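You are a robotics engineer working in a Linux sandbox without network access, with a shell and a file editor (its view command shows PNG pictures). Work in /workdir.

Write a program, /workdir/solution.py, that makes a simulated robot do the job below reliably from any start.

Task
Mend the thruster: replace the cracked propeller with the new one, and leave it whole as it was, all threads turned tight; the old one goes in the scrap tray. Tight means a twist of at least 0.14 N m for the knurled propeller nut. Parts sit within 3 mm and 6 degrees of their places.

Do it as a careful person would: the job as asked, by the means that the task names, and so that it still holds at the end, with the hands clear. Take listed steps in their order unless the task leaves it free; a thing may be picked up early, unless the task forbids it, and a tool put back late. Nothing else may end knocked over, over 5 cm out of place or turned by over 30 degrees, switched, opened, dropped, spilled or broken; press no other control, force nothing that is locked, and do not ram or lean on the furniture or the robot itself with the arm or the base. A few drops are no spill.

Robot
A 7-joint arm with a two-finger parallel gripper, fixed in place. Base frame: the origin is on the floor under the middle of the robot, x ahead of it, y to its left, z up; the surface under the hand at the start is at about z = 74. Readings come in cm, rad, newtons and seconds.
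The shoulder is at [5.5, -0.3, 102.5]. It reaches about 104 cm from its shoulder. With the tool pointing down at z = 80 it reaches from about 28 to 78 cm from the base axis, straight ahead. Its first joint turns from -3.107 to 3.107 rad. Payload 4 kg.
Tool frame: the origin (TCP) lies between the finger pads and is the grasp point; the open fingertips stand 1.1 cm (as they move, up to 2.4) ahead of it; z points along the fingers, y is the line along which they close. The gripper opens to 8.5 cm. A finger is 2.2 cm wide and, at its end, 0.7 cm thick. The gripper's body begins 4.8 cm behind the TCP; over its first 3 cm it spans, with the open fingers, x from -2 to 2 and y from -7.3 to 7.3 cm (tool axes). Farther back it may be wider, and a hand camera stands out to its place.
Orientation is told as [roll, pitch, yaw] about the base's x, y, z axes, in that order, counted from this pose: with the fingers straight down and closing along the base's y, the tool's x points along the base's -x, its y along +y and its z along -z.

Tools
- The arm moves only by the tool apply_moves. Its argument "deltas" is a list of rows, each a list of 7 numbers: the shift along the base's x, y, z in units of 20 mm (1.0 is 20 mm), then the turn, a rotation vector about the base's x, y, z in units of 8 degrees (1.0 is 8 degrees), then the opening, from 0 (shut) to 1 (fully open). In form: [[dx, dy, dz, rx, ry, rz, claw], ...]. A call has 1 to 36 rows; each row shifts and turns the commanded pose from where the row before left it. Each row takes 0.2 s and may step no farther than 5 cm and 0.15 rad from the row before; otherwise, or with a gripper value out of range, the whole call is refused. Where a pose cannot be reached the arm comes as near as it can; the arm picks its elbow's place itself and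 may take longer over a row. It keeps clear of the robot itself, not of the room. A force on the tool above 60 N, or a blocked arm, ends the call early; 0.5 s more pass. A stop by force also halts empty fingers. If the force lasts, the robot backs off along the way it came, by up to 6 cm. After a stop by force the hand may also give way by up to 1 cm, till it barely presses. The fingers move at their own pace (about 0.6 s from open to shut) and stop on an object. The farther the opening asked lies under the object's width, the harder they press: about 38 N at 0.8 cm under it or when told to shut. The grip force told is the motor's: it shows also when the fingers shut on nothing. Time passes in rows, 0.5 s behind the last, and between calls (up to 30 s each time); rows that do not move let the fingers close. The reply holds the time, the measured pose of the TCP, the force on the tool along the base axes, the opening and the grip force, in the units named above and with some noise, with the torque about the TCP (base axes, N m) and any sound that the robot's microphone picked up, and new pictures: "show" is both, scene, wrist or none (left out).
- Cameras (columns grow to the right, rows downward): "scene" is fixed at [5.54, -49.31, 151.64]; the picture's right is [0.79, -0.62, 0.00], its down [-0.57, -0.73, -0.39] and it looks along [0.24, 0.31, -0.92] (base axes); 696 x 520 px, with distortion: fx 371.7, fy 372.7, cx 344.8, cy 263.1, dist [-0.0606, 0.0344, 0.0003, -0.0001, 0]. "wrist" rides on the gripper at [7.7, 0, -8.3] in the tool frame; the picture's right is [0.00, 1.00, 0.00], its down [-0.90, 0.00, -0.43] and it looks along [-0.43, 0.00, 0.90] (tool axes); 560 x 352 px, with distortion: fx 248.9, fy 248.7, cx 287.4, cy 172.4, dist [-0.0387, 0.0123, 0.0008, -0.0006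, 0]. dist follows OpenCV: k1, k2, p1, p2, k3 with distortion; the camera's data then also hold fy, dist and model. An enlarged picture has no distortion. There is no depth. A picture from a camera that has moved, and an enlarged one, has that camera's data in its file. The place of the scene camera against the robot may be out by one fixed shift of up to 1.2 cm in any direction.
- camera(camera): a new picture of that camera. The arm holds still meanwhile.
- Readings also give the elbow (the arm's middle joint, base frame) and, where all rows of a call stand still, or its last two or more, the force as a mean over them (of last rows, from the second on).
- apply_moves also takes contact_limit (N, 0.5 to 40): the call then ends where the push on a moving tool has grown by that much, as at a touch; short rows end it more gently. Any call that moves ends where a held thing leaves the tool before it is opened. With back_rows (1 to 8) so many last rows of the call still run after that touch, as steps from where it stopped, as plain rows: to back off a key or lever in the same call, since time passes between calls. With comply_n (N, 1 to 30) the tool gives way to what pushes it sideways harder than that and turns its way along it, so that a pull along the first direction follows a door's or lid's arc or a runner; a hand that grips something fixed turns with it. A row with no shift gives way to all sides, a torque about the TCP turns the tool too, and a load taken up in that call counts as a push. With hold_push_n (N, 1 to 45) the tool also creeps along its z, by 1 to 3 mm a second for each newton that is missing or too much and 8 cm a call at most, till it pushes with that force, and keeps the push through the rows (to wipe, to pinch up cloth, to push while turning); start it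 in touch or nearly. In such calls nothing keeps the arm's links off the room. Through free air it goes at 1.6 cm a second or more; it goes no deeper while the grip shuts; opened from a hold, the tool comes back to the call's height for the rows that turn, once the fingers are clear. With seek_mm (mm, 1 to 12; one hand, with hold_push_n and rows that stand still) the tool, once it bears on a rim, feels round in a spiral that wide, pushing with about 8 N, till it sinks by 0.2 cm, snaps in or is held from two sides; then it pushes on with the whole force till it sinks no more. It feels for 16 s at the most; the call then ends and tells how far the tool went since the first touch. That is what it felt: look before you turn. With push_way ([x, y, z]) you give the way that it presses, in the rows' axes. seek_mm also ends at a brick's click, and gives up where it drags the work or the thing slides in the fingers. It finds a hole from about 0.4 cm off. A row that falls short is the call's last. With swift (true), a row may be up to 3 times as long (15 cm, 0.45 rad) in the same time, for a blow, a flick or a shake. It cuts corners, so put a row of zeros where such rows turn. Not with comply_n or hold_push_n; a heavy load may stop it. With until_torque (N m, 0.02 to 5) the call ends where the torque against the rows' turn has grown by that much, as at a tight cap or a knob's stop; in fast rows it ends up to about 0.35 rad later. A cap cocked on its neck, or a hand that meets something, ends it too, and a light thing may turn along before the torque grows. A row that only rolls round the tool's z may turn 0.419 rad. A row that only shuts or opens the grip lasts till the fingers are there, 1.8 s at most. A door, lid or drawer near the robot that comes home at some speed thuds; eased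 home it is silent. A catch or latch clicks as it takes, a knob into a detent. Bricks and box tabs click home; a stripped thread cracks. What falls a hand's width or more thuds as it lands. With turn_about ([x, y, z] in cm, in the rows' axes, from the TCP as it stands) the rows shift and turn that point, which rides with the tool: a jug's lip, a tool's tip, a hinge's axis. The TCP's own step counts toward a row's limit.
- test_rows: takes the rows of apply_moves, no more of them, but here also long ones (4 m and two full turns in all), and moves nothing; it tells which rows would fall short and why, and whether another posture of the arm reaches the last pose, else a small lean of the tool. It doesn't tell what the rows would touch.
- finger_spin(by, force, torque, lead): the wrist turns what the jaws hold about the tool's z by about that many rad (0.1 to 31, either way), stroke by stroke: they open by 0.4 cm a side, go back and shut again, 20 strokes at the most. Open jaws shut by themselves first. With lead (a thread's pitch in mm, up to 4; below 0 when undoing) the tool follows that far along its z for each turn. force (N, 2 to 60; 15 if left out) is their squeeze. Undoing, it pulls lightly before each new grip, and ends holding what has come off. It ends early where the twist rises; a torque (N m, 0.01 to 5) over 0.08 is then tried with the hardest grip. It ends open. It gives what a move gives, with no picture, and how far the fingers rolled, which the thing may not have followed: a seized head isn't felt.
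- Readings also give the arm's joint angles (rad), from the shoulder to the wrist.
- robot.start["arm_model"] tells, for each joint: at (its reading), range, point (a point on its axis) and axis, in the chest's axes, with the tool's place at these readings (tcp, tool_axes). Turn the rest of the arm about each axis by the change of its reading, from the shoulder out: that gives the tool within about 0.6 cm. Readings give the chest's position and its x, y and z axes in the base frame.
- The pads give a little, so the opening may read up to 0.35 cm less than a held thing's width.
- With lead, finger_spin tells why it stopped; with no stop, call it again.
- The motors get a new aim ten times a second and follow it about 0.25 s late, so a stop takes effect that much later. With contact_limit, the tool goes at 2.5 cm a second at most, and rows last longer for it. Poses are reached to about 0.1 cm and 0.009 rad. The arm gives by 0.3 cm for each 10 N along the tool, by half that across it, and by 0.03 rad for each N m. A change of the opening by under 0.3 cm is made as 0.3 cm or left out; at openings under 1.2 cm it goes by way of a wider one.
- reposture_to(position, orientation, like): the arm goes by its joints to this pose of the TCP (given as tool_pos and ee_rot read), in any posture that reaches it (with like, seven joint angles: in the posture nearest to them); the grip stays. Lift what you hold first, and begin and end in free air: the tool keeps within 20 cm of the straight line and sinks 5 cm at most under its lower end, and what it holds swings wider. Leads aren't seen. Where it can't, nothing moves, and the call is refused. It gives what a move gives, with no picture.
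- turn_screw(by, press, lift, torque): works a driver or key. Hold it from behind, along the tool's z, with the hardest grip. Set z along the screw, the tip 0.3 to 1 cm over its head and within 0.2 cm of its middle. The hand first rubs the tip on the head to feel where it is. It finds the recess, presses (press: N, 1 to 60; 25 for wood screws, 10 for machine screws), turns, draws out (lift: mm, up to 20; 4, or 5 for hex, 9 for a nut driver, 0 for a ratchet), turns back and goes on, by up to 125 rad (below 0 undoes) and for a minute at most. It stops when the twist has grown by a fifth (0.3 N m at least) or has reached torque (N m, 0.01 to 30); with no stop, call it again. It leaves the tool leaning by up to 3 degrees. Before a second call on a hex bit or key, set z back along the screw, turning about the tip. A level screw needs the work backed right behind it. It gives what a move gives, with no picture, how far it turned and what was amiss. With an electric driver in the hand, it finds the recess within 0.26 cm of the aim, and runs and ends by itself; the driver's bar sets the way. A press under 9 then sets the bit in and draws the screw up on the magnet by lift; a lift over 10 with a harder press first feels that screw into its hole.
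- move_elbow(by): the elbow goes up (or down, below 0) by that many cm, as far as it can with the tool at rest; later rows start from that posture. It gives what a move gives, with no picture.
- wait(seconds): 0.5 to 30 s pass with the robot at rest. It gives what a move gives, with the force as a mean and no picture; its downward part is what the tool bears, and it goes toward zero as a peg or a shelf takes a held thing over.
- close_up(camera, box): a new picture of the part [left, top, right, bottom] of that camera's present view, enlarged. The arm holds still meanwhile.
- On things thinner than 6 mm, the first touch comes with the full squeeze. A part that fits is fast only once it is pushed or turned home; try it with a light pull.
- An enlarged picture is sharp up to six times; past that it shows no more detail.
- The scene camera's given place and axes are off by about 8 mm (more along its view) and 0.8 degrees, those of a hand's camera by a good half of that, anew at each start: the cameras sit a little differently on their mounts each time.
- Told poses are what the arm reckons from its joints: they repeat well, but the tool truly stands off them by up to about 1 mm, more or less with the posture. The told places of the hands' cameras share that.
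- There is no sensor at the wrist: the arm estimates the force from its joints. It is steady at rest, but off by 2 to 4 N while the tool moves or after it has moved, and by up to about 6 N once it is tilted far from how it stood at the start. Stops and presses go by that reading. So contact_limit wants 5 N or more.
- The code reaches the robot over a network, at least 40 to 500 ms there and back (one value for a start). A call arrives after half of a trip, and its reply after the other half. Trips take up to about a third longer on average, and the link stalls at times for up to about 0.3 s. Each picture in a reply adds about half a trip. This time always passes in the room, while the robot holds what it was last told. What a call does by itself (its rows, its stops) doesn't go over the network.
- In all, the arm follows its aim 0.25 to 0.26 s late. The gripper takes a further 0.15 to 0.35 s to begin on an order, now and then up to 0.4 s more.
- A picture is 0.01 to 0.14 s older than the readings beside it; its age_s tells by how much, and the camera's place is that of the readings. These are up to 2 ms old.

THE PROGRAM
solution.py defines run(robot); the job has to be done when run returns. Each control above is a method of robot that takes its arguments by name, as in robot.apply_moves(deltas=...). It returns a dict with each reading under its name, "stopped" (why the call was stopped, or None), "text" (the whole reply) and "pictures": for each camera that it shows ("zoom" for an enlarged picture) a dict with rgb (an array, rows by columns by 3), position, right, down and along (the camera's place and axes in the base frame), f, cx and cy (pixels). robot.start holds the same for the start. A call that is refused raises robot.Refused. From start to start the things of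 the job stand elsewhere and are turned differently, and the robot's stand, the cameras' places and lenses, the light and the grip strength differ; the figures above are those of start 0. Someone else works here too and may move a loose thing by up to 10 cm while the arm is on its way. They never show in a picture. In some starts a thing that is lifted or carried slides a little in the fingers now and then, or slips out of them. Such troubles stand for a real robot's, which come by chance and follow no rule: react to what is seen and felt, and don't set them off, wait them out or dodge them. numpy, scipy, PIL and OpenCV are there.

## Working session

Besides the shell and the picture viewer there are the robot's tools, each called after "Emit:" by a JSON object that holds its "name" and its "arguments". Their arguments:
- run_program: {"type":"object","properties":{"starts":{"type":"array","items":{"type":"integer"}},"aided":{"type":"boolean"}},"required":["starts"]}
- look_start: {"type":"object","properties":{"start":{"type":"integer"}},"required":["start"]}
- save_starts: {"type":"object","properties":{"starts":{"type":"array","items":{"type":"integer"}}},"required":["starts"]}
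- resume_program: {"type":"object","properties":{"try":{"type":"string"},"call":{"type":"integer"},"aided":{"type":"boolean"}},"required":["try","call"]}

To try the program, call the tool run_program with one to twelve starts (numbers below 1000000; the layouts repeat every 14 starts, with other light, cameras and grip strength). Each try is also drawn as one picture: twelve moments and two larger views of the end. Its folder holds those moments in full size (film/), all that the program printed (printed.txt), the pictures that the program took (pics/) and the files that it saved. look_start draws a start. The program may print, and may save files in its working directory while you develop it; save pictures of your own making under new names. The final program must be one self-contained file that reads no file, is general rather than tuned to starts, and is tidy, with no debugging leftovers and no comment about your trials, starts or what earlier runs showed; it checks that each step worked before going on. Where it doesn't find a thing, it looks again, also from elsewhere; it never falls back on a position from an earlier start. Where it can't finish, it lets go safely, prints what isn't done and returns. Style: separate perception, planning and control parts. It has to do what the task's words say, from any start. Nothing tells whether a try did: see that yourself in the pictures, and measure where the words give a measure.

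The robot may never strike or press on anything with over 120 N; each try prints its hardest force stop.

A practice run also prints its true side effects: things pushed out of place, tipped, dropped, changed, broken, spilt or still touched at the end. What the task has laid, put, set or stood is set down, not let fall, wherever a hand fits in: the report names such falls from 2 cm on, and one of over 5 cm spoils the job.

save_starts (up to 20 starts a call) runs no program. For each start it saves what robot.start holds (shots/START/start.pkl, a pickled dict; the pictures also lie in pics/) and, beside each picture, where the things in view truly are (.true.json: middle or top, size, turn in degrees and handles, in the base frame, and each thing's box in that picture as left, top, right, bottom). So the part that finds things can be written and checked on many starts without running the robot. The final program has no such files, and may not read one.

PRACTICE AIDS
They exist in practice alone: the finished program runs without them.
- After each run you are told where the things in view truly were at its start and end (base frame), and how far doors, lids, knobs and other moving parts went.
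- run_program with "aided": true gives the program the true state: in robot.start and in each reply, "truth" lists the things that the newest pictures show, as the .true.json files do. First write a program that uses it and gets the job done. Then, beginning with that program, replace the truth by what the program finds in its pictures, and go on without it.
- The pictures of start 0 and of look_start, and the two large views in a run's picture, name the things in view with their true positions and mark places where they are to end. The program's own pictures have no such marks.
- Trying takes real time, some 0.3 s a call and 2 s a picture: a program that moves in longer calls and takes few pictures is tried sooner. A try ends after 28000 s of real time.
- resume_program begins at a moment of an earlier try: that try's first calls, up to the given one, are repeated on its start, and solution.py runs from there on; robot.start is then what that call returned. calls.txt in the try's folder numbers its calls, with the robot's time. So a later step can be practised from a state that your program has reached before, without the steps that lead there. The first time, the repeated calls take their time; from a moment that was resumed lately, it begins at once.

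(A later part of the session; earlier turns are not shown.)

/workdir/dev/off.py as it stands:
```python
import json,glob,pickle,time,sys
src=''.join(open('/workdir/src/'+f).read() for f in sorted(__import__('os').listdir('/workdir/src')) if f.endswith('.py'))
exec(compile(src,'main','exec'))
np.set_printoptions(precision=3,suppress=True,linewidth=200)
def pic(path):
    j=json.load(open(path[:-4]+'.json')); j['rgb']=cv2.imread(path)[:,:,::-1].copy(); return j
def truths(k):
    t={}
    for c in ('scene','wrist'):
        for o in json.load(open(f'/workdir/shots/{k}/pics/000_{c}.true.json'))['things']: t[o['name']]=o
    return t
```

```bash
                views = [look_towards(first + sweep, 42.0)]
        raise Unfinished("the thruster was not found")

    def adopt_stand(self, stand):
        """Takes the stand's long way as the working heading, on the side handier for the wrist."""
        azimuth = self.linkage.azimuth(stand.xy)
        if self.stand is None:
            self.stand = Place(stand.xy, azimuth + wrap(stand.angle - azimuth, np.pi))
        else:
            self.stand = stand
        back = azimuth + wrap(stand.angle + np.pi / 2 - azimuth, np.pi)
        self.fence = Place(stand.xy + BOARD_BEHIND * unit(back), back)

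    def survey(self):
        """Finds the thruster and the table's level, and calibrates the camera on the thruster."""
        self.adopt_stand(self.find_thruster())
        swing = np.copysign(1.3, self.linkage.roll(self.stand.xy, self.stand.angle))
        for attempt in range(3):
            overviews, close_ups = [], []
            for turns, heights in ((2, (24, 17)), (1, (17, 24)), (0, (24, 17))):
                for height in heights:
                    self.travel(self.stand.xy, self.stand.angle - turns * swing, height + attempt)
                    overviews.append(self.eye.look())
                    close_ups.append(self.eye.close_up(at(self.stand.xy, self.table + 11.5), 2.8))
            self.touch_table()
            result = calibrate(overviews, close_ups, self.stand, self.table)
            if result:
                break
        else:
            raise Unfinished("the pictures of the thruster do not agree")
        self.eye.mount = result[0]
        self.adopt_stand(result[1])
        region = Region(self.stand.xy, 32.0, self.fence)
        for thing in (TRAY, NEW_PROPELLER):
            fits = [find_widely(view.remount(self.eye.mount), thing, region, self.table)
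                    for view in (overviews[0], overviews[3], overviews[4])]
            best = max(fits, key=lambda fit: fit.score)
            if best.score > SURE / 2:
                self.places[thing] = best

    def touch_table(self):
        self.arm.set_opening(2.0)
        self.travel(self.free_spot(np.zeros((1, 2))), height=FINGERTIPS + 2.5)
        z = self.feel_down(self.table + FINGERTIPS, beyond=2.0)
        if z is None:
            raise Unfinished("the table was not felt")
        self.table = z - FINGERTIPS
        self.arm.move_z(self.table + CRUISE)
        self.arm.set_opening(FULL_OPENING)

    def free_spot(self, footprint):
        """Looks for bare table near the stand: from where the hand is, then from higher up."""
        front = self.stand.xy - 14 * unit(self.fence.angle)
        for height in (None, CRUISE + 4, LOOKOUT):
            if height:
                self.travel(front, height=height)
            points, room = free_space(self.eye.look(), front, self.table, 26.0)
            spot = plan_free_spot(points, room, footprint, self.stand.angle,
                                  self.obstacles(), self.stand, self.fence)
            if spot is not None:
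                return spot
        raise Unfinished("there is no free place on the table")

    def ground(self, xy):
        """The height of what a loose part at xy lies on."""
        if self.stand.covers(PLATE, xy):
            return PLATE.height
        if TRAY in self.places and self.places[TRAY].covers(TRAY, xy):
            return TRAY_FLOOR
        return 0.0

    def sight(self, view, thing, near, radius):
        """The thing in a whole picture, on whatever it lies, or None."""
        place = find_widely(view, thing, Region(near, radius, self.fence), self.table)
        if thing is not TRAY and self.ground(place.xy):
            level = self.table + self.ground(place.xy)
            place = find_widely(view, thing, Region(place.xy, 2.0), level)
        return place if place.score > SURE else None

    def look_over(self, xy, height):
        """A picture from above xy, or from as near to that as the boards allow."""
        beyond = max(self.fence.local(xy)[0] + 5.0, 0)
        self.travel(xy - beyond * unit(self.fence.angle), height=height)
        return self.eye.look()

    def locate(self, thing):
        """Looks where a loose thing was last seen, then all round, until it is seen from above."""
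        last = self.places[thing].xy if thing in self.places else self.stand.xy
        for offset in search_offsets([(10.0, 4), (20.0, 6)]):
            near = last + turned(offset, self.stand.angle)
            for _ in range(3):
                place = self.sight(self.look_over(near, CRUISE + 3), thing, near, 18.0)
                if place is None:
                    break
                if distance(place.xy, near) < 2.5:
                    self.places[thing] = place
                    return place
                near = place.xy
        raise Unfinished(f"the {thing.name} was not found")

    def see_closely(self, part, near, z):
        """The part with its underside at z, in a close-up, or None."""
        view = self.eye.close_up(at(near, z + 0.6 * part.height), part.radius + 1.4)
        place = find_closely(view, part, near, z)
        return place if place.score > SURE else None

    # -- handling parts -----------------------------------------------------

    def close_on(self, part, grasp):
        if not self.arm.grip(grasp.width):
            self.arm.set_opening(grasp.width + 1.0)
            raise Setback(f"the fingers missed the {part.name}")
        self.in_hand, self.grasp = part, grasp
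        self.places.pop(part, None)

    def let_go(self):
        """Opens the fingers a little and lifts them clear."""
        self.arm.set_opening(self.grasp.width + 1.0)
        self.in_hand = None
        self.arm.move_z(self.arm.aim[2] + 2.5, step=0.6)
        self.arm.move_z(self.table + CRUISE)

    def reach_round(self, xy, height, heading):
        """Brings the open fingers down round a part that lies at this height."""
        z = self.table + height + HOLD
        self.arm.settle(at(xy, max(z + 1.0, self.arm.aim[2] - 1.0)), heading)
        if self.arm.move_z(z, step=0.3, limit=TOUCH + 1) and self.arm.position[2] > z + 0.2:
            raise Setback("the fingers met something on their way down")

    def pick_up(self, part):
        """Picks a loose part up by its round body."""
        place = self.locate(part)
        height = self.ground(place.xy)
        grasp = plan_grasp(part, place, height, self.obstacles(part), self.linkage,
                           self.fence, self.stand.angle)
        self.arm.set_opening(grasp.width + 1.0)
        self.travel(grasp.hand(place).xy, grasp.heading)
        hover = self.table + height + part.height + FINGERTIPS + 2.0
        if self.arm.move_z(hover, step=0.5, limit=TOUCH + 3):
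            raise Setback("the hand met something on its way down")
        if part is not OLD_PROPELLER:
            place = self.see_closely(part, place.xy, self.table + height)
            if place is None:
                raise Setback(f"the {part.name} is no longer there")
        self.reach_round(grasp.hand(place).xy, height, grasp.heading)
        self.close_on(part, grasp)
        leaning = self.linkage.lean(self.arm.aim) > 0.02
        self.arm.move_z(self.arm.aim[2] + 2.0, step=0.5)
        if grasp.along or leaning:
            self.park()
            self.pick_up(part)

    def park(self):
        """Sets the held part down on a free spot."""
        part, shift = self.in_hand, np.array([-self.grasp.along, 0.0])
        footprint = shift + np.linspace(-1, 1, 5)[:, None] * [part.outline[:, 0].max(), 0]
        if self.arm.aim[2] < self.table + CRUISE - 0.5:
            self.travel(self.arm.aim[:2])
        self.travel(self.free_spot(footprint), height=HOLD + 4.0)
        z = self.feel_down(self.table + HOLD)
        if z is None or z > self.table + HOLD + 1.5:
            raise Setback(f"the {part.name} did not come to rest on the table")
        self.places[part] = Place(self.arm.position[:2] + turned(shift, self.arm.heading),
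                                  self.arm.heading)
        self.let_go()

    def take_off(self, part):
        """Takes the topmost part off the shaft."""
        arm, grasp = self.arm, Grasp(0, self.stand.angle, 2 * part.radius)
        arm.set_opening(grasp.width + 1.0)
        self.travel(self.stand.xy, height=part.seat + part.height + FINGERTIPS + 1.5)
        self.reach_round(self.stand.xy, part.seat, self.stand.angle)
        if part is NUT:
            self.unscrew()
        self.close_on(part, grasp)
        self.fitted.remove(part)
        arm.move_z(self.table + SHAFT_TOP + HOLD + 0.8, step=0.3)
        self.travel(self.stand.xy)

    def recentre(self, lowest, highest):
        """Puts the open fingers squarely round the nut again."""
        z = np.clip(self.arm.position[2] - self.table - HOLD, lowest, highest) + self.table + HOLD
        self.arm.move(at(self.stand.xy, z), self.stand.angle)

    def unscrew(self):
        for _ in range(TRIES):
            if "come off" in self.arm.spin(by=-4 * np.pi, force=30, lead=-10 * THREAD_PITCH):
                return
            self.recentre(NUT.seat, NUT_REST)
        raise Unfinished("the nut does not come off")

    def put_on(self):
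        """Slides the held part down the shaft, feeling round the tip if it does not go on."""
        arm, part = self.arm, self.in_hand
        above = self.table + SHAFT_TOP + HOLD + 1.0
        rest = self.table + HOLD + (NUT_REST if part is NUT else part.seat)
        self.travel(self.stand.xy)
        for nudge in search_offsets([(0.12, 6), (0.24, 10)]):
            seen = self.see_closely(part, arm.position[:2], arm.position[2] - HOLD)
            if seen is None:
                raise Setback(f"the {part.name} sits badly in the fingers")
            xy = self.stand.xy - (seen.xy - arm.position[:2]) + turned(nudge, self.stand.angle)
            arm.settle(at(xy, above))
            z = self.feel_down(rest, limit=TOUCH + 2)
            if z is not None and z < rest + 0.5:
                self.fitted.append(part)
                return
            arm.move_z(above, step=0.4)
        raise Setback(f"the {part.name} does not go on the shaft")

    def check_seated(self, part):
        self.travel(self.stand.xy)
        view = self.eye.close_up(at(self.stand.xy, self.table + part.seat + 0.6 * part.height), 3.0)
        place = find_closely(view, part, self.stand.xy, self.table + part.seat)
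        if place.score < SURE / 2 or distance(place.xy, self.stand.xy) > 0.15:
            raise Unfinished(f"the {part.name} is not seen in its seat")

    # -- the steps ----------------------------------------------------------

    def bring(self, part, deliver):
        """Fetches a part from wherever it is and delivers it, starting afresh after a setback."""
        for _ in range(TRIES):
            try:
                if self.in_hand is not None:
                    self.park()
                if part in self.fitted:
                    self.take_off(part)
                else:
                    self.pick_up(part)
                deliver()
                return
            except Setback as setback:
                print(f"{part.name}: {setback}; looking again")
                if isinstance(setback, Dropped):
                    self.places[self.in_hand] = Place(self.arm.position[:2])
                    self.in_hand = None
        raise Unfinished(f"the {part.name} could not be brought to its place")

    def scrap(self):
        """Lays the held propeller lengthwise in the tray, and sees that it lies there."""
        tray = self.locate(TRAY)
        azimuth = self.linkage.azimuth(tray.xy)
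        heading = azimuth + wrap(tray.angle - azimuth, np.pi)
        self.travel(tray.xy, heading, TRAY.height + HOLD + 2.5)
        floor = self.table + TRAY_FLOOR + HOLD
        z = self.feel_down(floor)
        if z is None or z > floor + 1.5:
            raise Setback("it did not reach the tray's floor")
        self.places[OLD_PROPELLER] = Place(tray.xy, tray.angle)
        self.let_go()
        self.arm.set_opening(FULL_OPENING)
        tray, propeller = self.locate(TRAY), self.locate(OLD_PROPELLER)
        if not all(tray.covers(TRAY, tip) for tip in propeller.world([[8.9, 0], [-8.9, 0]])):
            raise Setback("it does not lie in the tray")

    def fit_propeller(self):
        """Seats the held propeller and turns it to lie along the stand, as the old one did."""
        self.put_on()
        for _ in range(3):
            self.let_go()
            self.check_seated(NEW_PROPELLER)
            blades = find_widely(self.eye.look(), NEW_PROPELLER, Region(self.stand.xy, 1.0),
                                 self.table + NEW_PROPELLER.seat)
            askew = wrap(blades.angle - self.stand.angle, np.pi)
            if abs(askew) < 0.04:
                return
            self.travel(self.stand.xy, self.stand.angle + askew, SHAFT_TOP + HOLD)
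            self.reach_round(self.stand.xy, NEW_PROPELLER.seat, self.stand.angle + askew)
            self.close_on(NEW_PROPELLER, self.grasp)
            self.arm.move(self.arm.aim, self.stand.angle)
        raise Unfinished("the new propeller lies askew")

    def fit_washer(self):
        self.put_on()
        self.let_go()
        self.check_seated(WASHER)

    def fit_nut(self):
        """Runs the nut down its thread until a second try no longer turns it."""
        self.put_on()
        self.in_hand = None
        for _ in range(TRIES + 2):
            stop = self.arm.spin(by=4 * np.pi, force=15, torque=TIGHT, lead=10 * THREAD_PITCH)
            tight = "torque" in stop and abs(self.arm.reading["fingers rolled"]) < 0.3
            if tight:
                break
            self.recentre(NUT.seat, NUT_REST)
        else:
            raise Unfinished("the nut does not come tight")
        self.let_go()
        self.check_seated(NUT)

    def fit_cone(self):
        """Puts the cone on the shaft's tip and pushes it home."""
        self.put_on()
        self.arm.move_z(self.arm.aim[2] - 2.5, step=0.15, limit=SNAP_PUSH)
        self.let_go()
        self.check_seated(CONE)

    def steps(self):
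        return [
            ("find the thruster", self.survey),
            ("take the cone off", lambda: self.bring(CONE, self.park)),
            ("unscrew the nut", lambda: self.bring(NUT, self.park)),
            ("take the washer off", lambda: self.bring(WASHER, self.park)),
            ("scrap the cracked propeller", lambda: self.bring(OLD_PROPELLER, self.scrap)),
            ("fit the new propeller", lambda: self.bring(NEW_PROPELLER, self.fit_propeller)),
            ("put the washer back", lambda: self.bring(WASHER, self.fit_washer)),
            ("tighten the nut", lambda: self.bring(NUT, self.fit_nut)),
            ("put the cone back", lambda: self.bring(CONE, self.fit_cone)),
        ]

    def withdraw(self):
        """Sets down whatever is still held, and takes the hand clear."""
        if self.stand is None:
            return
        if self.in_hand is not None:
            self.park()
        self.travel(self.stand.xy - 12 * unit(self.fence.angle), height=CRUISE + 8)
        self.arm.set_opening(FULL_OPENING)


def run(robot):
    job = Job(robot)
    steps = job.steps()
    for number, (name, step) in enumerate(steps):
        try:
            step()
        except (Unfinished, Setback, robot.Refused) as trouble:
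            print(f"Stopped: {trouble}. Not done: {', '.join(name for name, _ in steps[number:])}.")
            break
        print(f"Done: {name}")
    try:
        job.withdraw()
    except (Unfinished, Setback, robot.Refused) as trouble:
        print(f"The hand could not withdraw: {trouble}")
E
cd /workdir; cat > dev/t1.py <<'E'
exec(open('dev/off.py').read())
for k in range(34):
    s=pickle.load(open(f'shots/{k}/start.pkl','rb')); t=truths(k); S=np.array(t['cracked propeller']['centre'][:2]); out=[]
    t0=time.time(); L=Linkage(s)
    for c in ('wrist','scene'):
        v=View(s['pictures'][c]); 
        out.append(c+' '+' '.join('%.2f/%.0f'%(p.score,distance(p.xy,S)) for p in find_stands(v,Region(L.shoulder[:2],L.reach+20),74)))
    print(k,' | '.join(out),'%.1fs'%(time.time()-t0))
print(L.__dict__)
E
python dev/t1.py
```

```text
0 wrist 0.51/1 | scene 0.43/1 2.1s
1 wrist 0.23/1 | scene 0.43/0 2.3s
2 wrist 0.52/1 | scene 0.50/1 2.3s
3 wrist  | scene 0.46/0 1.8s
4 wrist 0.48/0 0.29/28 | scene 0.28/2 1.8s
5 wrist  | scene 0.35/1 1.3s
6 wrist  | scene 0.41/0 0.8s
7 wrist  | scene 0.22/0 1.7s
8 wrist 0.42/1 | scene 0.39/2 1.1s
9 wrist 0.48/1 | scene 0.43/4 1.1s
10 wrist 0.44/0 | scene 0.54/2 2.5s
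11 wrist 0.50/1 0.23/27 | scene 0.45/0 1.8s
12 wrist 0.49/1 0.22/23 | scene 0.51/4 2.8s
13 wrist 0.48/0 | scene 0.46/3 1.5s
14 wrist 0.38/1 0.28/25 | scene 0.47/2 2.2s
15 wrist  | scene 0.43/1 1.0s
16 wrist 0.47/1 | scene 0.42/1 2.0s
17 wrist 0.50/1 | scene 0.45/1 1.8s
18 wrist 0.34/0 | scene 0.50/7 3.1s
19 wrist 0.44/0 | scene 0.40/1 2.7s
20 wrist 0.35/2 | scene 0.41/1 1.6s
21 wrist  | scene 0.50/2 1.5s
22 wrist 0.21/26 | scene 0.44/5 3.1s
23 wrist 0.44/2 | scene 0.39/1 2.9s
24 wrist 0.48/1 0.23/20 | scene 0.39/2 1.5s
25 wrist 0.39/1 | scene 0.48/3 2.1s
26 wrist 0.44/1 | scene 0.42/0 2.0s
27 wrist 0.40/1 | scene 0.44/1 1.8s
28 wrist 0.43/0 0.30/24 | scene 0.53/4 2.1s
29 wrist 0.52/1 0.24/25 | scene 0.39/1 2.4s
30 wrist 0.39/0 | scene 0.46/2 0.7s
31 wrist 0.45/1 | scene 0.48/2 1.3s
32 wrist 0.53/1 | scene 0.46/3 1.2s
33 wrist 0.38/1 | scene 0.61/2 1.8s
{'shoulder': array([  6.01,   0.  , 102.49]), 'reach': 72.31597512087893, 'hand': 30.95001453957655}
```

```bash
cd /workdir; cat > dev/spy.py <<'E'


# ======================= DEV ONLY =======================
import traceback as _tb, inspect as _insp
_log = open('log.txt', 'a', buffering=1)
def _L(*a): print(*a, file=_log)
np.set_printoptions(precision=3, suppress=True, linewidth=200)
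class _Spy:
    def __init__(s, r): s._r = r; s.start = r.start; s.Refused = r.Refused; s.n = 0; s.last = r.start; s.seen = {}
    def __getattr__(s, name):
        f = getattr(s._r, name)
        def call(**k):
            s.n += 1
            st = [fr.function for fr in _insp.stack(0)[1:9] if fr.function not in ('send', '<genexpr>', '<lambda>', 'move_z', 'run', '_run0', 'w', 'bring', '<module>')]
            try: r = f(**k)
            except s.Refused as e: _L(s.n, name, 'REFUSED', e); raise
            kk = {a: b for a, b in k.items() if a not in ('deltas', 'camera')}
            if 'tool_pos' in r:
                s.last = r
                extra = [l for l in r['text'].split('\n') if not l.startswith(('t:', 'tool_pos', 'ee_rot', 'ft_force', 'wrist_torque', 'width', 'grip_force', 'joint', 'elbow', 'chest', 'mean force', 'stopped'))]
                _L(s.n, '<'.join(st[:3]), kk or '', 't', r['t'], r['tool_pos'], r['ee_rot'], 'F', r['ft_force'], 'w', r['width'], 'j3,7', r['joint angles'][2], r['joint angles'][6], r['stopped'] or '', '|'.join(extra))
            else: _L(s.n, '<'.join(st[:3]), name, kk or '')
            for t in r.get('truth', []):
                if 'centre' in t or 'top' in t:
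                    v = (t.get('centre', t.get('top')), t.get('yaw'), t.get('tilt'))
                    if s.seen.get(t['name']) != v and r.get('pictures'):
                        s.seen[t['name']] = v
                        _L('      TRUE', t['name'], *v, 'rel', np.round(np.array(v[0]) - s.last['tool_pos'], 2))
            return r
        return call
def _trace(name):
    f = globals()[name]
    def w(*a, **k):
        r = f(*a, **k)
        _L('      ', name, [x.name for x in a if isinstance(x, Thing)], r)
        return r
    globals()[name] = w
for _n in ('find_widely', 'find_closely', 'calibrate', 'plan_grasp', 'plan_free_spot'): _trace(_n)
_run0 = run
def run(robot):
    try: _run0(_Spy(robot))
    except Exception: _L(_tb.format_exc()); print(_tb.format_exc()[-600:])
E
cat > dev/build.sh <<'E'
#!/bin/bash
# build.sh [final]
cd /workdir
if [ "$1" = final ]; then cat src/*.py > solution.py; else cat src/*.py dev/spy.py $1 > solution.py; fi
python -m py_compile solution.py && wc -l solution.py
E
chmod +x dev/build.sh; dev/build.sh
```

```text
1158 solution.py
```

Emit:
{"name": "run_program", "arguments": {"starts": [0,3,10,11], "aided": true}}

```text
start 0: the program ran to its end; ended at 814 s after 256 calls; force stops 0; side effects: none; picture: runs/017_start0/film.png
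truly, at the start (base frame, cm): new propeller middle [58.3, -38.7, 74.5], turned -173.0 degrees; knurled propeller nut middle [45.1, -52.2, 83.6], turned -135.0 degrees; yellow spinner cone middle [45.1, -52.2, 85.6], turned -135.0 degrees; cracked propeller middle [45.1, -52.2, 81.5], turned -135.0 degrees; scrap tray top [32.5, -67.6, 74.4], turned -42.0 degrees
truly, at the end (base frame, cm): new propeller middle [45.1, -52.2, 81.5], turned -136.0 degrees; blue clamp washer middle [45.2, -52.2, 82.5], turned -135.0 degrees; knurled propeller nut middle [45.1, -52.2, 83.6], turned -154.0 degrees; yellow spinner cone middle [45.1, -52.2, 85.6], turned -136.0 degrees; cracked propeller middle [32.5, -68.1, 74.9], turned -42.0 degrees; scrap tray top [32.5, -67.6, 74.4], turned -42.0 degrees; scrap tray middle [32.5, -67.6, 75.2], turned -42.0 degrees; blue rubber damper middle [16.5, -70.9, 75.3], turned -135.0 degrees; thruster leaflet middle [63.1, -71.9, 87.3], turned -135.0 degrees; blue rubber damper middle [20.7, -75.2, 75.3], turned -135.0 degrees
truly, parts that move: teal mailer right inner wall turns from 90 (shut) to 0 (open) degrees: 0 at the start, 0 to 0 on the way, 0 at the end; teal mailer right wall top turns from 90 (shut) to 0 (open) degrees: 0 at the start, 0 to 0 on the way, 0 at the end
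Done: find the thruster
Done: take the cone off
Done: unscrew the nut
Done: take the washer off
Done: scrap the cracked propeller
Done: fit the new propeller
Done: put the washer back
Done: tighten the nut
Done: put the cone back

start 3: the program ran to its end; ended at 950 s after 310 calls; force stops 0; side effects: none; picture: runs/017_start3/film.png
truly, at the start (base frame, cm): new propeller middle [75.4, -16.1, 74.5], turned 86.0 degrees; knurled propeller nut middle [68.8, -20.0, 83.6], turned -90.0 degrees; yellow spinner cone middle [68.8, -20.0, 85.6], turned -90.0 degrees; cracked propeller middle [68.8, -20.0, 81.5], turned -90.0 degrees; scrap tray top [63.6, -34.5, 74.4], turned -17.0 degrees
truly, at the end (base frame, cm): new propeller middle [68.8, -20.1, 81.5], turned 90.0 degrees; blue clamp washer middle [68.8, -20.0, 82.5], turned -91.0 degrees; knurled propeller nut middle [68.8, -20.0, 83.6], turned -102.0 degrees; yellow spinner cone middle [68.8, -20.0, 85.6], turned -92.0 degrees; cracked propeller middle [63.8, -34.6, 74.9], turned -17.0 degrees; scrap tray top [63.6, -34.5, 74.4], turned -17.0 degrees; scrap tray middle [63.6, -34.5, 75.2], turned -17.0 degrees; blue rubber damper middle [61.8, -53.5, 75.3], turned -90.0 degrees; blue rubber damper middle [67.8, -53.5, 75.3], turned -90.0 degrees; thruster leaflet middle [96.9, -20.4, 87.3], turned -86.0 degrees; blue rubber damper middle [61.8, -59.5, 75.3], turned -90.0 degrees
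Done: find the thruster
Done: take the cone off
Done: unscrew the nut
Done: take the washer off
Done: scrap the cracked propeller
new propeller: the fingers missed the new propeller; looking again
new propeller: the new propeller is no longer there; looking again
Done: fit the new propeller
Done: put the washer back
Done: tighten the nut
Done: put the cone back

start 10: the program ran to its end; ended at 476 s after 190 calls; force stops 0; side effects: none; picture: runs/017_start10/film.png
truly, at the start (base frame, cm): new propeller middle [42.0, -42.0, 74.5], turned -103.0 degrees; blue clamp washer middle [34.5, -55.7, 82.5], turned -135.0 degrees; knurled propeller nut middle [34.5, -55.7, 83.6], turned -135.0 degrees; yellow spinner cone middle [34.5, -55.7, 85.6], turned -135.0 degrees; cracked propeller middle [34.5, -55.7, 81.5], turned -135.0 degrees; scrap tray top [21.8, -73.9, 74.4], turned -51.0 degrees
truly, at the end (base frame, cm): new propeller middle [34.5, -55.7, 81.5], turned -121.0 degrees; blue clamp washer middle [20.0, -62.7, 74.4], turned -135.0 degrees; knurled propeller nut middle [22.4, -48.1, 74.6], turned 46.0 degrees; yellow spinner cone middle [23.7, -53.3, 75.3], turned -134.0 degrees; cracked propeller middle [21.4, -74.5, 74.9], turned -36.0 degrees; scrap tray top [21.8, -73.9, 74.4], turned -51.0 degrees; scrap tray middle [21.8, -73.9, 75.2], turned -51.0 degrees; thruster leaflet middle [54.6, -64.2, 87.3], turned -132.0 degrees; blue rubber damper middle [5.9, -74.5, 75.3], turned -135.0 degrees; blue rubber damper middle [10.1, -78.7, 75.3], turned -135.0 degrees; blue rubber damper middle [1.6, -78.7, 75.3], turned -135.0 degrees; blue rubber damper middle [5.9, -82.9, 75.3], turned -135.0 degrees; orange camera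 cradle middle [15.4, -86.8, 74.7], turned -129.0 degrees
truly, parts that move: teal mailer right inner wall turns from 90 (shut) to 0 (open) degrees: 0 at the start, 0 to 0 on the way, 0 at the end
Done: find the thruster
Done: take the cone off
Done: unscrew the nut
Done: take the washer off
Done: scrap the cracked propeller
Stopped: the new propeller is not seen in its seat. Not done: fit the new propeller, put the washer back, tighten the nut, put the cone back.

start 11: the program ran to its end; ended at 340 s after 89 calls; force stops 0; side effects: thrust nut is still touched; picture: runs/017_start11/film.png
truly, at the start (base frame, cm): new propeller middle [56.4, 1.0, 74.5], turned -176.0 degrees; blue clamp washer middle [58.8, -10.0, 82.5], turned -90.0 degrees; knurled propeller nut middle [58.8, -10.0, 83.6], turned -90.0 degrees; yellow spinner cone middle [58.8, -10.0, 85.6], turned -90.0 degrees; cracked propeller middle [58.8, -10.0, 81.5], turned -90.0 degrees; scrap tray top [51.4, -22.5, 74.4], turned -30.0 degrees
truly, at the end (base frame, cm): new propeller middle [56.4, 1.0, 74.5], turned -176.0 degrees; blue clamp washer middle [58.8, -10.0, 82.5], turned -90.0 degrees; knurled propeller nut middle [57.0, -7.0, 89.1], turned -138.0 degrees; yellow spinner cone middle [47.9, -8.7, 75.3], turned -90.0 degrees; cracked propeller middle [58.8, -10.0, 81.5], turned -90.0 degrees; scrap tray top [51.4, -22.5, 74.4], turned -30.0 degrees; scrap tray middle [51.4, -22.5, 75.2], turned -30.0 degrees; thruster leaflet middle [85.6, 0.6, 87.3], turned -91.0 degrees; blue rubber damper middle [57.8, -43.5, 75.3], turned -90.0 degrees; blue rubber damper middle [51.8, -43.5, 75.3], turned -90.0 degrees; orange camera cradle middle [67.3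, -45.5, 74.7], turned -84.0 degrees; address label middle [63.0, 35.0, 81.5], turned -90.0 degrees
Done: find the thruster
Done: take the cone off
propeller nut: the arm was stopped on its way; looking again
propeller nut: the arm was stopped on its way; looking again
propeller nut: the arm was stopped on its way; looking again
propeller nut: the arm was stopped on its way; looking again
propeller nut: the arm was stopped on its way; looking again
propeller nut: the arm was stopped on its way; looking again
Stopped: the propeller nut could not be brought to its place. Not done: unscrew the nut, take the washer off, scrap the cracked propeller, fit the new propeller, put the washer back, tighten the nut, put the cone back.
The hand could not withdraw: the arm was stopped on its way
```

```bash
cd /workdir; ls runs/017_start11; cut -c1-260 runs/017_start11/log.txt | grep -v "TRUE.*\(damper\|cradle\|leaflet\|mailer\|label\|plate\)" | sed -n '1,12p;95,135p'
```

```text
calls.txt
film
film.png
log.txt
pics
printed.txt
solution.py
1 take_plain_posture<find_thruster<survey {'position': [37.64, -0.8, 113.61], 'orientation': [0.0, 0.0, 1.544809763298725], 'like': [-0.025986563496171466, 0.2, 0.0, 1.4, 0.0, 1.5, np.float64(-1.5707963267948966)]} t 12.5 [37.61, -0.78, 113.6] [0.0, 0.005, 1.5
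       find_widely ['base plate'] Place(xy=array([58.601, -9.991]), angle=np.float64(1.58), score=0.4538949131965637)
       find_widely ['base plate'] Place(xy=array([ 58.282, -10.15 ]), angle=np.float64(1.57), score=0.5010385513305664)
       find_widely ['base plate'] Place(xy=array([ 70.086, -10.758]), angle=np.float64(0.24999999999999992), score=-0.4228573441505432)
       find_widely ['base plate'] Place(xy=array([82.693,  2.819]), angle=np.float64(2.31), score=0.22501811385154724)
       find_widely ['base plate'] Place(xy=array([81.742,  9.342]), angle=np.float64(1.76), score=-0.21219803392887115)
       find_widely ['base plate'] Place(xy=array([73.028, 15.982]), angle=np.float64(1.7699999999999998), score=-0.3222050964832306)
2 move<look_towards<find_thruster  t 16.5 [53.16, -9.29, 105.04] [0.002, -0.007, 1.377] F [-0.6, 0.5, -0.5] w 8.52 j3,7 0.178 -1.501  
3 look<look_towards<find_thruster camera 
      TRUE new propeller [56.4, 1.0, 74.5] -176.0 0 rel [  3.24  10.29 -30.54]
      TRUE knurled propeller nut [58.8, -10.0, 83.6] -90.0 0 rel [  5.64  -0.71 -21.44]
      TRUE yellow spinner cone [58.8, -10.0, 85.6] -90.0 0 rel [  5.64  -0.71 -19.44]
41 move<take_off  t 72.1 [58.82, -10.13, 88.7] [0.002, -0.004, 1.534] F [-1.2, 0.7, -0.3] w 2.01 j3,7 0.244 -1.276  heard: pop
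42 move<travel<take_off  t 73.2 [58.79, -10.15, 91.04] [0.002, -0.004, 1.534] F [-0.6, 1.8, -0.5] w 2.01 j3,7 0.25 -1.283  
43 move<travel<take_off  t 74.2 [58.81, -10.06, 91.0] [0.002, -0.004, 1.534] F [-0.7, 0.6, -0.1] w 2.01 j3,7 0.25 -1.283  
44 look<free_spot<park camera 
      TRUE yellow spinner cone [58.8, -10.0, 89.7] -90.0 0 rel [-0.01  0.06 -1.3 ]
      TRUE scrap tray [51.4, -22.5, 74.4] -30.0 None rel [ -7.41 -12.44 -16.6 ]
      TRUE scrap tray [51.4, -22.5, 75.2] -30.0 0 rel [ -7.41 -12.44 -15.8 ]
       plan_free_spot [] [47.789 -8.853]
45 move<travel<park  t 76.2 [47.79, -8.79, 91.03] [0.0, -0.004, 1.534] F [-0.8, 1.0, 0.3] w 2.01 j3,7 0.265 -1.26  
46 move<travel<park  t 78.4 [47.77, -8.78, 80.52] [0.002, -0.006, 1.534] F [-0.2, 0.4, 1.3] w 2.01 j3,7 0.192 -1.216  
47 move<feel_down<park {'contact_limit': 7.0} t 80.8 [47.84, -8.82, 77.53] [0.002, -0.004, 1.534] F [-1.1, -1.0, 1.6] w 2.01 j3,7 0.175 -1.197  
48 move<feel_down<park {'contact_limit': 5.0} t 83.5 [47.86, -8.81, 76.57] [0.002, -0.004, 1.534] F [-1.5, -1.6, 1.1] w 2.01 j3,7 0.169 -1.19 stopped in row 10: the force on the tool changed by as much as was asked; the commanded pose now lies on the row's lin
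49 set_opening<let_go<park  t 84.8 [47.86, -8.81, 76.57] [0.002, -0.004, 1.534] F [-1.5, -1.5, 0.9] w 3.0 j3,7 0.169 -1.19  
50 move<let_go<park  t 86.5 [47.8, -8.82, 79.09] [0.002, -0.004, 1.534] F [-1.0, 1.2, -0.3] w 3.0 j3,7 0.188 -1.201  
51 move<let_go<park  t 88.1 [47.81, -8.84, 90.97] [0.0, -0.004, 1.534] F [-0.4, -0.2, -0.4] w 3.0 j3,7 0.257 -1.262  
52 set_opening<take_off  t 89.3 [47.82, -8.85, 90.98] [0.002, -0.004, 1.534] F [-0.6, -0.4, -0.1] w 3.81 j3,7 0.257 -1.262  
53 move<travel<take_off  t 91.0 [58.84, -10.05, 90.93] [0.003, -0.004, 1.534] F [-1.4, -0.2, 0.3] w 3.81 j3,7 0.253 -1.283  
54 move<travel<take_off  t 92.0 [58.8, -10.04, 88.12] [0.002, -0.006, 1.534] F [-0.3, 0.1, 0.9] w 3.81 j3,7 0.248 -1.272  
55 move<settle<reach_round  t 92.9 [58.79, -10.04, 88.13] [0.002, -0.004, 1.534] F [-0.2, 0.2, 0.9] w 3.81 j3,7 0.248 -1.272  
56 move<settle<reach_round  t 94.3 [58.83, -10.05, 87.01] [0.002, -0.004, 1.534] F [-0.4, 0.5, 0.9] w 3.75 j3,7 0.244 -1.269  
57 move<settle<reach_round  t 95.2 [58.75, -10.09, 88.13] [0.002, -0.004, 1.534] F [-0.6, -0.2, 0.9] w 3.81 j3,7 0.248 -1.271  
58 move<settle<reach_round  t 96.6 [58.79, -10.09, 87.07] [0.002, -0.004, 1.534] F [-1.6, 0.0, 2.1] w 3.75 j3,7 0.246 -1.269  
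59 move<reach_round<take_off {'contact_limit': 6.0} t 98.5 [58.72, -10.12, 85.38] [0.002, -0.004, 1.534] F [-1.3, -1.2, 1.4] w 3.81 j3,7 0.243 -1.262  
60 spin<unscrew<take_off {'by': -12.566370614359172, 'force': 30, 'lead': -1.0} t 167.3 [58.83, -10.0, 85.62] [-0.007, 0.009, -1.626] F [-1.9, 0.7, 0.2] w 4.17 j3,7 -0.447 1.44  fingers rolled: -12.566|strokes: 6
61 move<recentre<unscrew  t 173.0 [58.83, -10.06, 85.65] [-0.003, -0.003, 1.534] F [-0.5, -1.0, 1.0] w 4.17 j3,7 0.375 -1.183  
62 spin<unscrew<take_off {'by': -12.566370614359172, 'force': 30, 'lead': -1.0} t 235.1 [58.8, -10.0, 85.79] [-0.005, 0.0, -1.606] F [-1.7, 0.6, 0.1] w 4.17 j3,7 -0.403 1.477  fingers rolled: -12.566|strokes: 5
63 move<recentre<unscrew  t 240.8 [58.81, -9.97, 85.84] [-0.003, -0.002, 1.537] F [0.0, 0.8, 0.1] w 4.17 j3,7 0.415 -1.162  
64 spin<unscrew<take_off {'by': -12.566370614359172, 'force': 30, 'lead': -1.0} t 302.2 [58.83, -10.0, 86.0] [-0.007, -0.005, -1.609] F [-0.9, 0.3, 0.8] w 4.17 j3,7 -0.386 1.482  fingers rolled: -12.566|strokes: 5
65 move<recentre<unscrew  t 307.9 [58.83, -10.05, 85.96] [-0.002, 0.0, 1.536] F [-0.4, -0.9, -0.2] w 4.17 j3,7 0.428 -1.157  
66 spin<unscrew<take_off {'by': -12.566370614359172, 'force': 30, 'lead': -1.0} t 319.9 [58.72, -10.03, 86.62] [0.002, 0.0, 0.143] F [-0.6, 0.5, -0.9] w 2.79 j3,7 -0.824 2.988 it has come off its thread and is still held fingers rolled: -4.887|strokes: 2
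67 set_opening<grip<close_on  t 320.8 [58.71, -10.03, 86.61] [0.002, 0.0, 0.143] F [-0.5, 0.6, -1.0] w 2.79 j3,7 -0.824 2.988  
68 move<take_off  t 322.8 [58.75, -10.07, 88.71] [0.002, 0.0, 0.143] F [-0.1, 0.1, -0.8] w 2.79 j3,7 -0.84 3.005  
69 move<travel<take_off  t 323.9 [58.71, -10.05, 90.98] [0.002, 0.0, 0.141] F [-0.2, 0.4, 0.0] w 2.79 j3,7 -0.887 3.004  
70 move<travel<take_off  t 326.0 [58.65, -10.17, 90.97] [0.0, 0.003, 0.605] F [-0.7, -0.2, -0.7] w 2.79 j3,7 -2.042 3.06  out of reach, approached as far as the arm can: row 5 (row 5: joint 6, 7 at its end (1 is at the shoulder); short by 0.1 cm and 0.122 rad)
71 pause<move<travel  t 327.0 [58.65, -10.17, 90.97] [0.0, 0.003, 0.605] F [-0.7, -0.2, -0.7] w 2.79 j3,7 -2.04 3.058  
72 look<free_spot<park camera 
      TRUE knurled propeller nut [58.7, -10.1, 89.1] -145.0 0 rel [ 0.05  0.07 -1.87]
      TRUE yellow spinner cone [47.9, -8.7, 75.3] -90.0 0 rel [-10.75   1.47 -15.67]
      TRUE scrap tray [51.4, -22.5, 74.4] -30.0 None rel [ -7.25 -12.33 -16.57]
      TRUE scrap tray [51.4, -22.5, 75.2] -30.0 0 rel [ -7.25 -12.33 -15.77]
       plan_free_spot [] [53.039  7.647]
```

```bash
cd /workdir; cut -c1-230 runs/017_start10/log.txt | grep -v "TRUE.*\(damper\|cradle\|leaflet\|mailer\|label\|plate\)" | tail -78
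```

```text
      TRUE scrap tray [21.8, -73.9, 74.4] -51.0 None rel [  0.64   0.06 -19.51]
      TRUE scrap tray [21.8, -73.9, 75.2] -51.0 0 rel [  0.64   0.06 -18.71]
       find_widely ['scrap tray'] Place(xy=array([ 20.103, -74.263]), angle=np.float64(2.65), score=0.7498908042907715)
145 move<travel<look_over  t 412.8 [21.21, -73.96, 93.96] [-0.119, 0.182, 1.202] F [0.4, 1.6, -0.7] w 8.52 j3,7 0.354 -0.485  
146 look<look_over<locate camera 
      TRUE scrap tray [21.8, -73.9, 74.4] -51.0 None rel [  0.59   0.06 -19.56]
      TRUE scrap tray [21.8, -73.9, 75.2] -51.0 0 rel [  0.59   0.06 -18.76]
       find_widely ['cracked propeller'] Place(xy=array([ 19.851, -74.863]), angle=np.float64(2.92), score=0.7590667605400085)
       find_widely ['cracked propeller'] Place(xy=array([ 19.895, -74.935]), angle=np.float64(2.92), score=0.7418920993804932)
147 move<travel<look_over  t 417.3 [35.71, -39.82, 93.98] [0.002, 0.0, 1.213] F [0.8, 0.6, 1.8] w 8.52 j3,7 0.382 -0.815  
148 look<look_over<locate camera 
      TRUE scrap tray [21.8, -73.9, 74.4] -51.0 None rel [-13.91 -34.08 -19.58]
      TRUE scrap tray [21.8, -73.9, 75.2] -51.0 0 rel [-13.91 -34.08 -18.78]
       find_widely ['new propeller'] Place(xy=array([ 42.265, -39.069]), angle=np.float64(1.78), score=0.8758445382118225)
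149 move<travel<look_over  t 419.1 [42.2, -39.05, 93.9] [0.005, 0.0, 1.213] F [-1.4, 0.7, 1.2] w 8.52 j3,7 0.374 -0.927  
150 look<look_over<locate camera 
      TRUE scrap tray [21.8, -73.9, 74.4] -51.0 None rel [-20.4  -34.85 -19.5 ]
      TRUE scrap tray [21.8, -73.9, 75.2] -51.0 0 rel [-20.4  -34.85 -18.7 ]
       find_widely ['new propeller'] Place(xy=array([ 43.217, -41.701]), angle=np.float64(1.78), score=0.9086276292800903)
151 move<travel<look_over  t 420.7 [43.21, -41.67, 93.86] [0.004, -0.003, 1.213] F [0.0, -1.4, 0.4] w 8.52 j3,7 0.37 -0.909  
152 look<look_over<locate camera 
      TRUE scrap tray [21.8, -73.9, 74.4] -51.0 None rel [-21.41 -32.23 -19.46]
      TRUE scrap tray [21.8, -73.9, 75.2] -51.0 0 rel [-21.41 -32.23 -18.66]
       find_widely ['new propeller'] Place(xy=array([ 42.204, -42.369]), angle=np.float64(1.79), score=0.9139822721481323)
       plan_grasp ['new propeller'] Grasp(along=0, heading=np.float64(4.931592653589793), width=np.float64(1.8))
153 set_opening<pick_up  t 423.1 [43.18, -41.71, 93.94] [0.002, -0.001, 1.213] F [-0.5, -0.6, 0.0] w 2.83 j3,7 0.37 -0.909  
154 move<travel<pick_up  t 424.7 [42.2, -42.36, 90.91] [0.004, -0.005, 1.796] F [-0.5, 1.6, 2.0] w 2.83 j3,7 0.225 -0.367  
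155 move<pick_up {'contact_limit': 8.0} t 429.9 [42.21, -42.35, 79.39] [0.004, -0.005, 1.798] F [1.0, 1.7, 4.0] w 2.83 j3,7 0.202 -0.333  
156 close_up<see_closely<pick_up close_up {'box': [235, 157, 355, 233]}
      TRUE scrap tray [21.8, -73.9, 74.4] -51.0 None rel [-20.41 -31.55  -4.99]
      TRUE scrap tray [21.8, -73.9, 75.2] -51.0 0 rel [-20.41 -31.55  -4.19]
       find_closely ['new propeller'] Place(xy=array([ 41.863, -42.091]), angle=0.0, score=0.8064470291137695)
157 move<settle<reach_round  t 430.9 [41.88, -42.02, 79.4] [0.002, -0.005, 1.798] F [0.7, 1.6, 1.9] w 2.83 j3,7 0.202 -0.332  
158 move<settle<reach_round  t 432.4 [41.85, -42.14, 78.38] [0.004, -0.005, 1.798] F [1.2, 2.0, 3.0] w 2.83 j3,7 0.201 -0.328  
159 move<settle<reach_round  t 433.2 [41.83, -42.02, 79.45] [0.004, -0.005, 1.798] F [1.8, 3.1, -0.8] w 2.83 j3,7 0.204 -0.33  
160 move<settle<reach_round  t 434.6 [41.81, -41.97, 78.42] [0.004, -0.005, 1.798] F [0.5, 1.7, 1.8] w 2.83 j3,7 0.201 -0.328  
161 move<settle<reach_round  t 435.4 [41.92, -42.13, 79.49] [0.002, -0.005, 1.798] F [1.0, 0.8, 0.9] w 2.83 j3,7 0.204 -0.33  
162 move<settle<reach_round  t 436.8 [41.84, -42.1, 78.39] [0.004, -0.005, 1.798] F [0.0, 0.2, 1.0] w 2.83 j3,7 0.201 -0.326  
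163 move<reach_round<pick_up {'contact_limit': 6.0} t 438.8 [41.89, -42.15, 76.45] [0.004, -0.005, 1.798] F [0.0, 1.6, -0.3] w 2.83 j3,7 0.195 -0.321  
164 set_opening<grip<close_on  t 440.0 [41.9, -42.19, 76.55] [0.004, -0.005, 1.798] F [-0.2, 1.5, 2.1] w 1.76 j3,7 0.197 -0.323  
165 move<pick_up  t 441.6 [41.9, -42.16, 78.5] [0.004, -0.005, 1.798] F [2.1, 0.1, 1.0] w 1.76 j3,7 0.202 -0.326  
166 move<travel<put_on  t 444.0 [41.9, -42.16, 90.85] [0.004, -0.005, 1.798] F [-1.2, 2.2, -1.5] w 1.76 j3,7 0.237 -0.356  
167 move<travel<put_on  t 446.2 [34.67, -55.54, 90.86] [0.002, -0.007, 1.209] F [-1.5, 0.6, 0.4] w 1.76 j3,7 0.372 -0.674  
168 close_up<see_closely<put_on close_up {'box': [226, 182, 369, 272]}
      TRUE new propeller [34.7, -55.4, 88.9] -121.0 1 rel [ 0.03  0.14 -1.96]
      TRUE scrap tray [21.8, -73.9, 74.4] -51.0 None rel [-12.87 -18.36 -16.46]
      TRUE scrap tray [21.8, -73.9, 75.2] -51.0 0 rel [-12.87 -18.36 -15.66]
       find_closely ['new propeller'] Place(xy=array([ 34.695, -55.381]), angle=0.0, score=0.6135161519050598)
169 move<settle<put_on  t 447.2 [34.64, -55.7, 89.8] [0.0, -0.005, 1.211] F [-0.6, 1.8, 1.6] w 1.76 j3,7 0.37 -0.668  
170 move<settle<put_on  t 448.6 [34.75, -55.64, 88.75] [0.002, -0.005, 1.211] F [1.4, 0.1, 0.9] w 1.76 j3,7 0.368 -0.667  
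171 move<settle<put_on  t 449.4 [34.54, -55.64, 89.81] [0.0, -0.005, 1.211] F [1.9, 0.0, -0.1] w 1.76 j3,7 0.37 -0.667  
172 move<settle<put_on  t 450.8 [34.54, -55.65, 88.78] [0.002, -0.005, 1.211] F [2.2, 0.3, 1.1] w 1.76 j3,7 0.368 -0.663  
173 move<settle<put_on  t 451.6 [34.63, -55.65, 89.75] [0.002, -0.005, 1.211] F [0.5, -0.9, 0.9] w 1.76 j3,7 0.37 -0.667  
174 move<settle<put_on  t 453.0 [34.59, -55.66, 88.75] [0.002, -0.005, 1.211] F [1.4, -0.9, 1.0] w 1.76 j3,7 0.368 -0.663  
175 move<feel_down<put_on {'contact_limit': 9.0} t 454.9 [34.61, -55.69, 87.71] [-0.002, -0.002, 1.211] F [-0.5, 1.1, 2.0] w 1.76 j3,7 0.367 -0.66 stopped in row 6: the force on the tool changed by as much as was asked; the comman
176 move<feel_down<put_on  t 455.7 [34.59, -55.71, 87.96] [-0.002, -0.002, 1.211] F [1.0, 1.0, 0.9] w 1.76 j3,7 0.367 -0.66  
177 move<feel_down<put_on {'contact_limit': 7.0} t 457.6 [34.58, -55.65, 87.72] [-0.002, -0.004, 1.211] F [2.5, 0.8, 2.9] w 1.76 j3,7 0.367 -0.658 stopped in row 6: the force on the tool changed by as much as was asked; the comman
178 move<put_on<fit_propeller  t 458.8 [34.55, -55.66, 88.88] [-0.002, -0.002, 1.211] F [1.2, 1.1, -0.4] w 1.76 j3,7 0.368 -0.663  
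179 close_up<see_closely<put_on close_up {'box': [226, 182, 369, 272]}
      TRUE new propeller [34.6, -55.5, 86.9] -121.0 1 rel [ 0.05  0.16 -1.98]
      TRUE scrap tray [21.8, -73.9, 74.4] -51.0 None rel [-12.75 -18.24 -14.48]
      TRUE scrap tray [21.8, -73.9, 75.2] -51.0 0 rel [-12.75 -18.24 -13.68]
       find_closely ['new propeller'] Place(xy=array([ 34.567, -55.544]), angle=0.0, score=0.58365797996521)
180 move<settle<put_on  t 459.8 [34.58, -55.67, 89.85] [-0.002, -0.002, 1.211] F [1.5, 0.4, -0.4] w 1.76 j3,7 0.372 -0.667  
181 move<settle<put_on  t 461.2 [34.55, -55.69, 88.84] [-0.002, -0.004, 1.211] F [1.1, 1.2, 1.7] w 1.76 j3,7 0.368 -0.661  
182 move<feel_down<put_on {'contact_limit': 9.0} t 464.4 [34.48, -55.79, 84.55] [0.0, 0.0, 1.211] F [-3.3, -1.5, 3.0] w 1.76 j3,7 0.361 -0.649  
183 move<feel_down<put_on {'contact_limit': 7.0} t 467.4 [34.45, -55.82, 83.53] [0.0, 0.0, 1.211] F [-1.2, -0.6, 1.7] w 1.76 j3,7 0.36 -0.648 stopped in row 12: the force on the tool changed by as much as was asked; the commanded 
184 set_opening<let_go<fit_propeller  t 468.6 [34.56, -55.73, 83.51] [0.0, 0.0, 1.211] F [0.3, 2.9, 1.4] w 2.76 j3,7 0.36 -0.648  
185 move<let_go<fit_propeller  t 470.3 [34.58, -55.72, 86.03] [0.0, 0.0, 1.211] F [1.9, 0.9, -0.1] w 2.76 j3,7 0.365 -0.656  
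186 move<let_go<fit_propeller  t 471.3 [34.57, -55.74, 90.95] [0.0, 0.002, 1.211] F [0.7, 0.0, -0.2] w 2.76 j3,7 0.375 -0.672  
187 move<travel<check_seated  t 472.1 [34.68, -55.49, 90.92] [0.0, 0.0, 1.211] F [0.1, -0.5, 2.1] w 2.76 j3,7 0.375 -0.674  
188 close_up<check_seated<fit_propeller close_up {'box': [232, 126, 355, 203]}
      TRUE new propeller [34.5, -55.7, 81.5] -121.0 0 rel [-0.18 -0.21 -9.42]
      TRUE scrap tray [21.8, -73.9, 74.4] -51.0 None rel [-12.88 -18.41 -16.52]
      TRUE scrap tray [21.8, -73.9, 75.2] -51.0 0 rel [-12.88 -18.41 -15.72]
       find_closely ['new propeller'] Place(xy=array([ 34.615, -55.687]), angle=0.0, score=0.49261078238487244)
189 move<travel<withdraw  t 474.1 [23.41, -51.09, 98.89] [-0.002, 0.0, 1.211] F [0.4, -0.2, 0.4] w 2.76 j3,7 0.407 -0.513  
190 set_opening<withdraw<_run_code  t 475.5 [23.43, -51.11, 98.88] [0.0, 0.0, 1.211] F [0.2, -0.3, 0.0] w 8.48 j3,7 0.407 -0.515  
```

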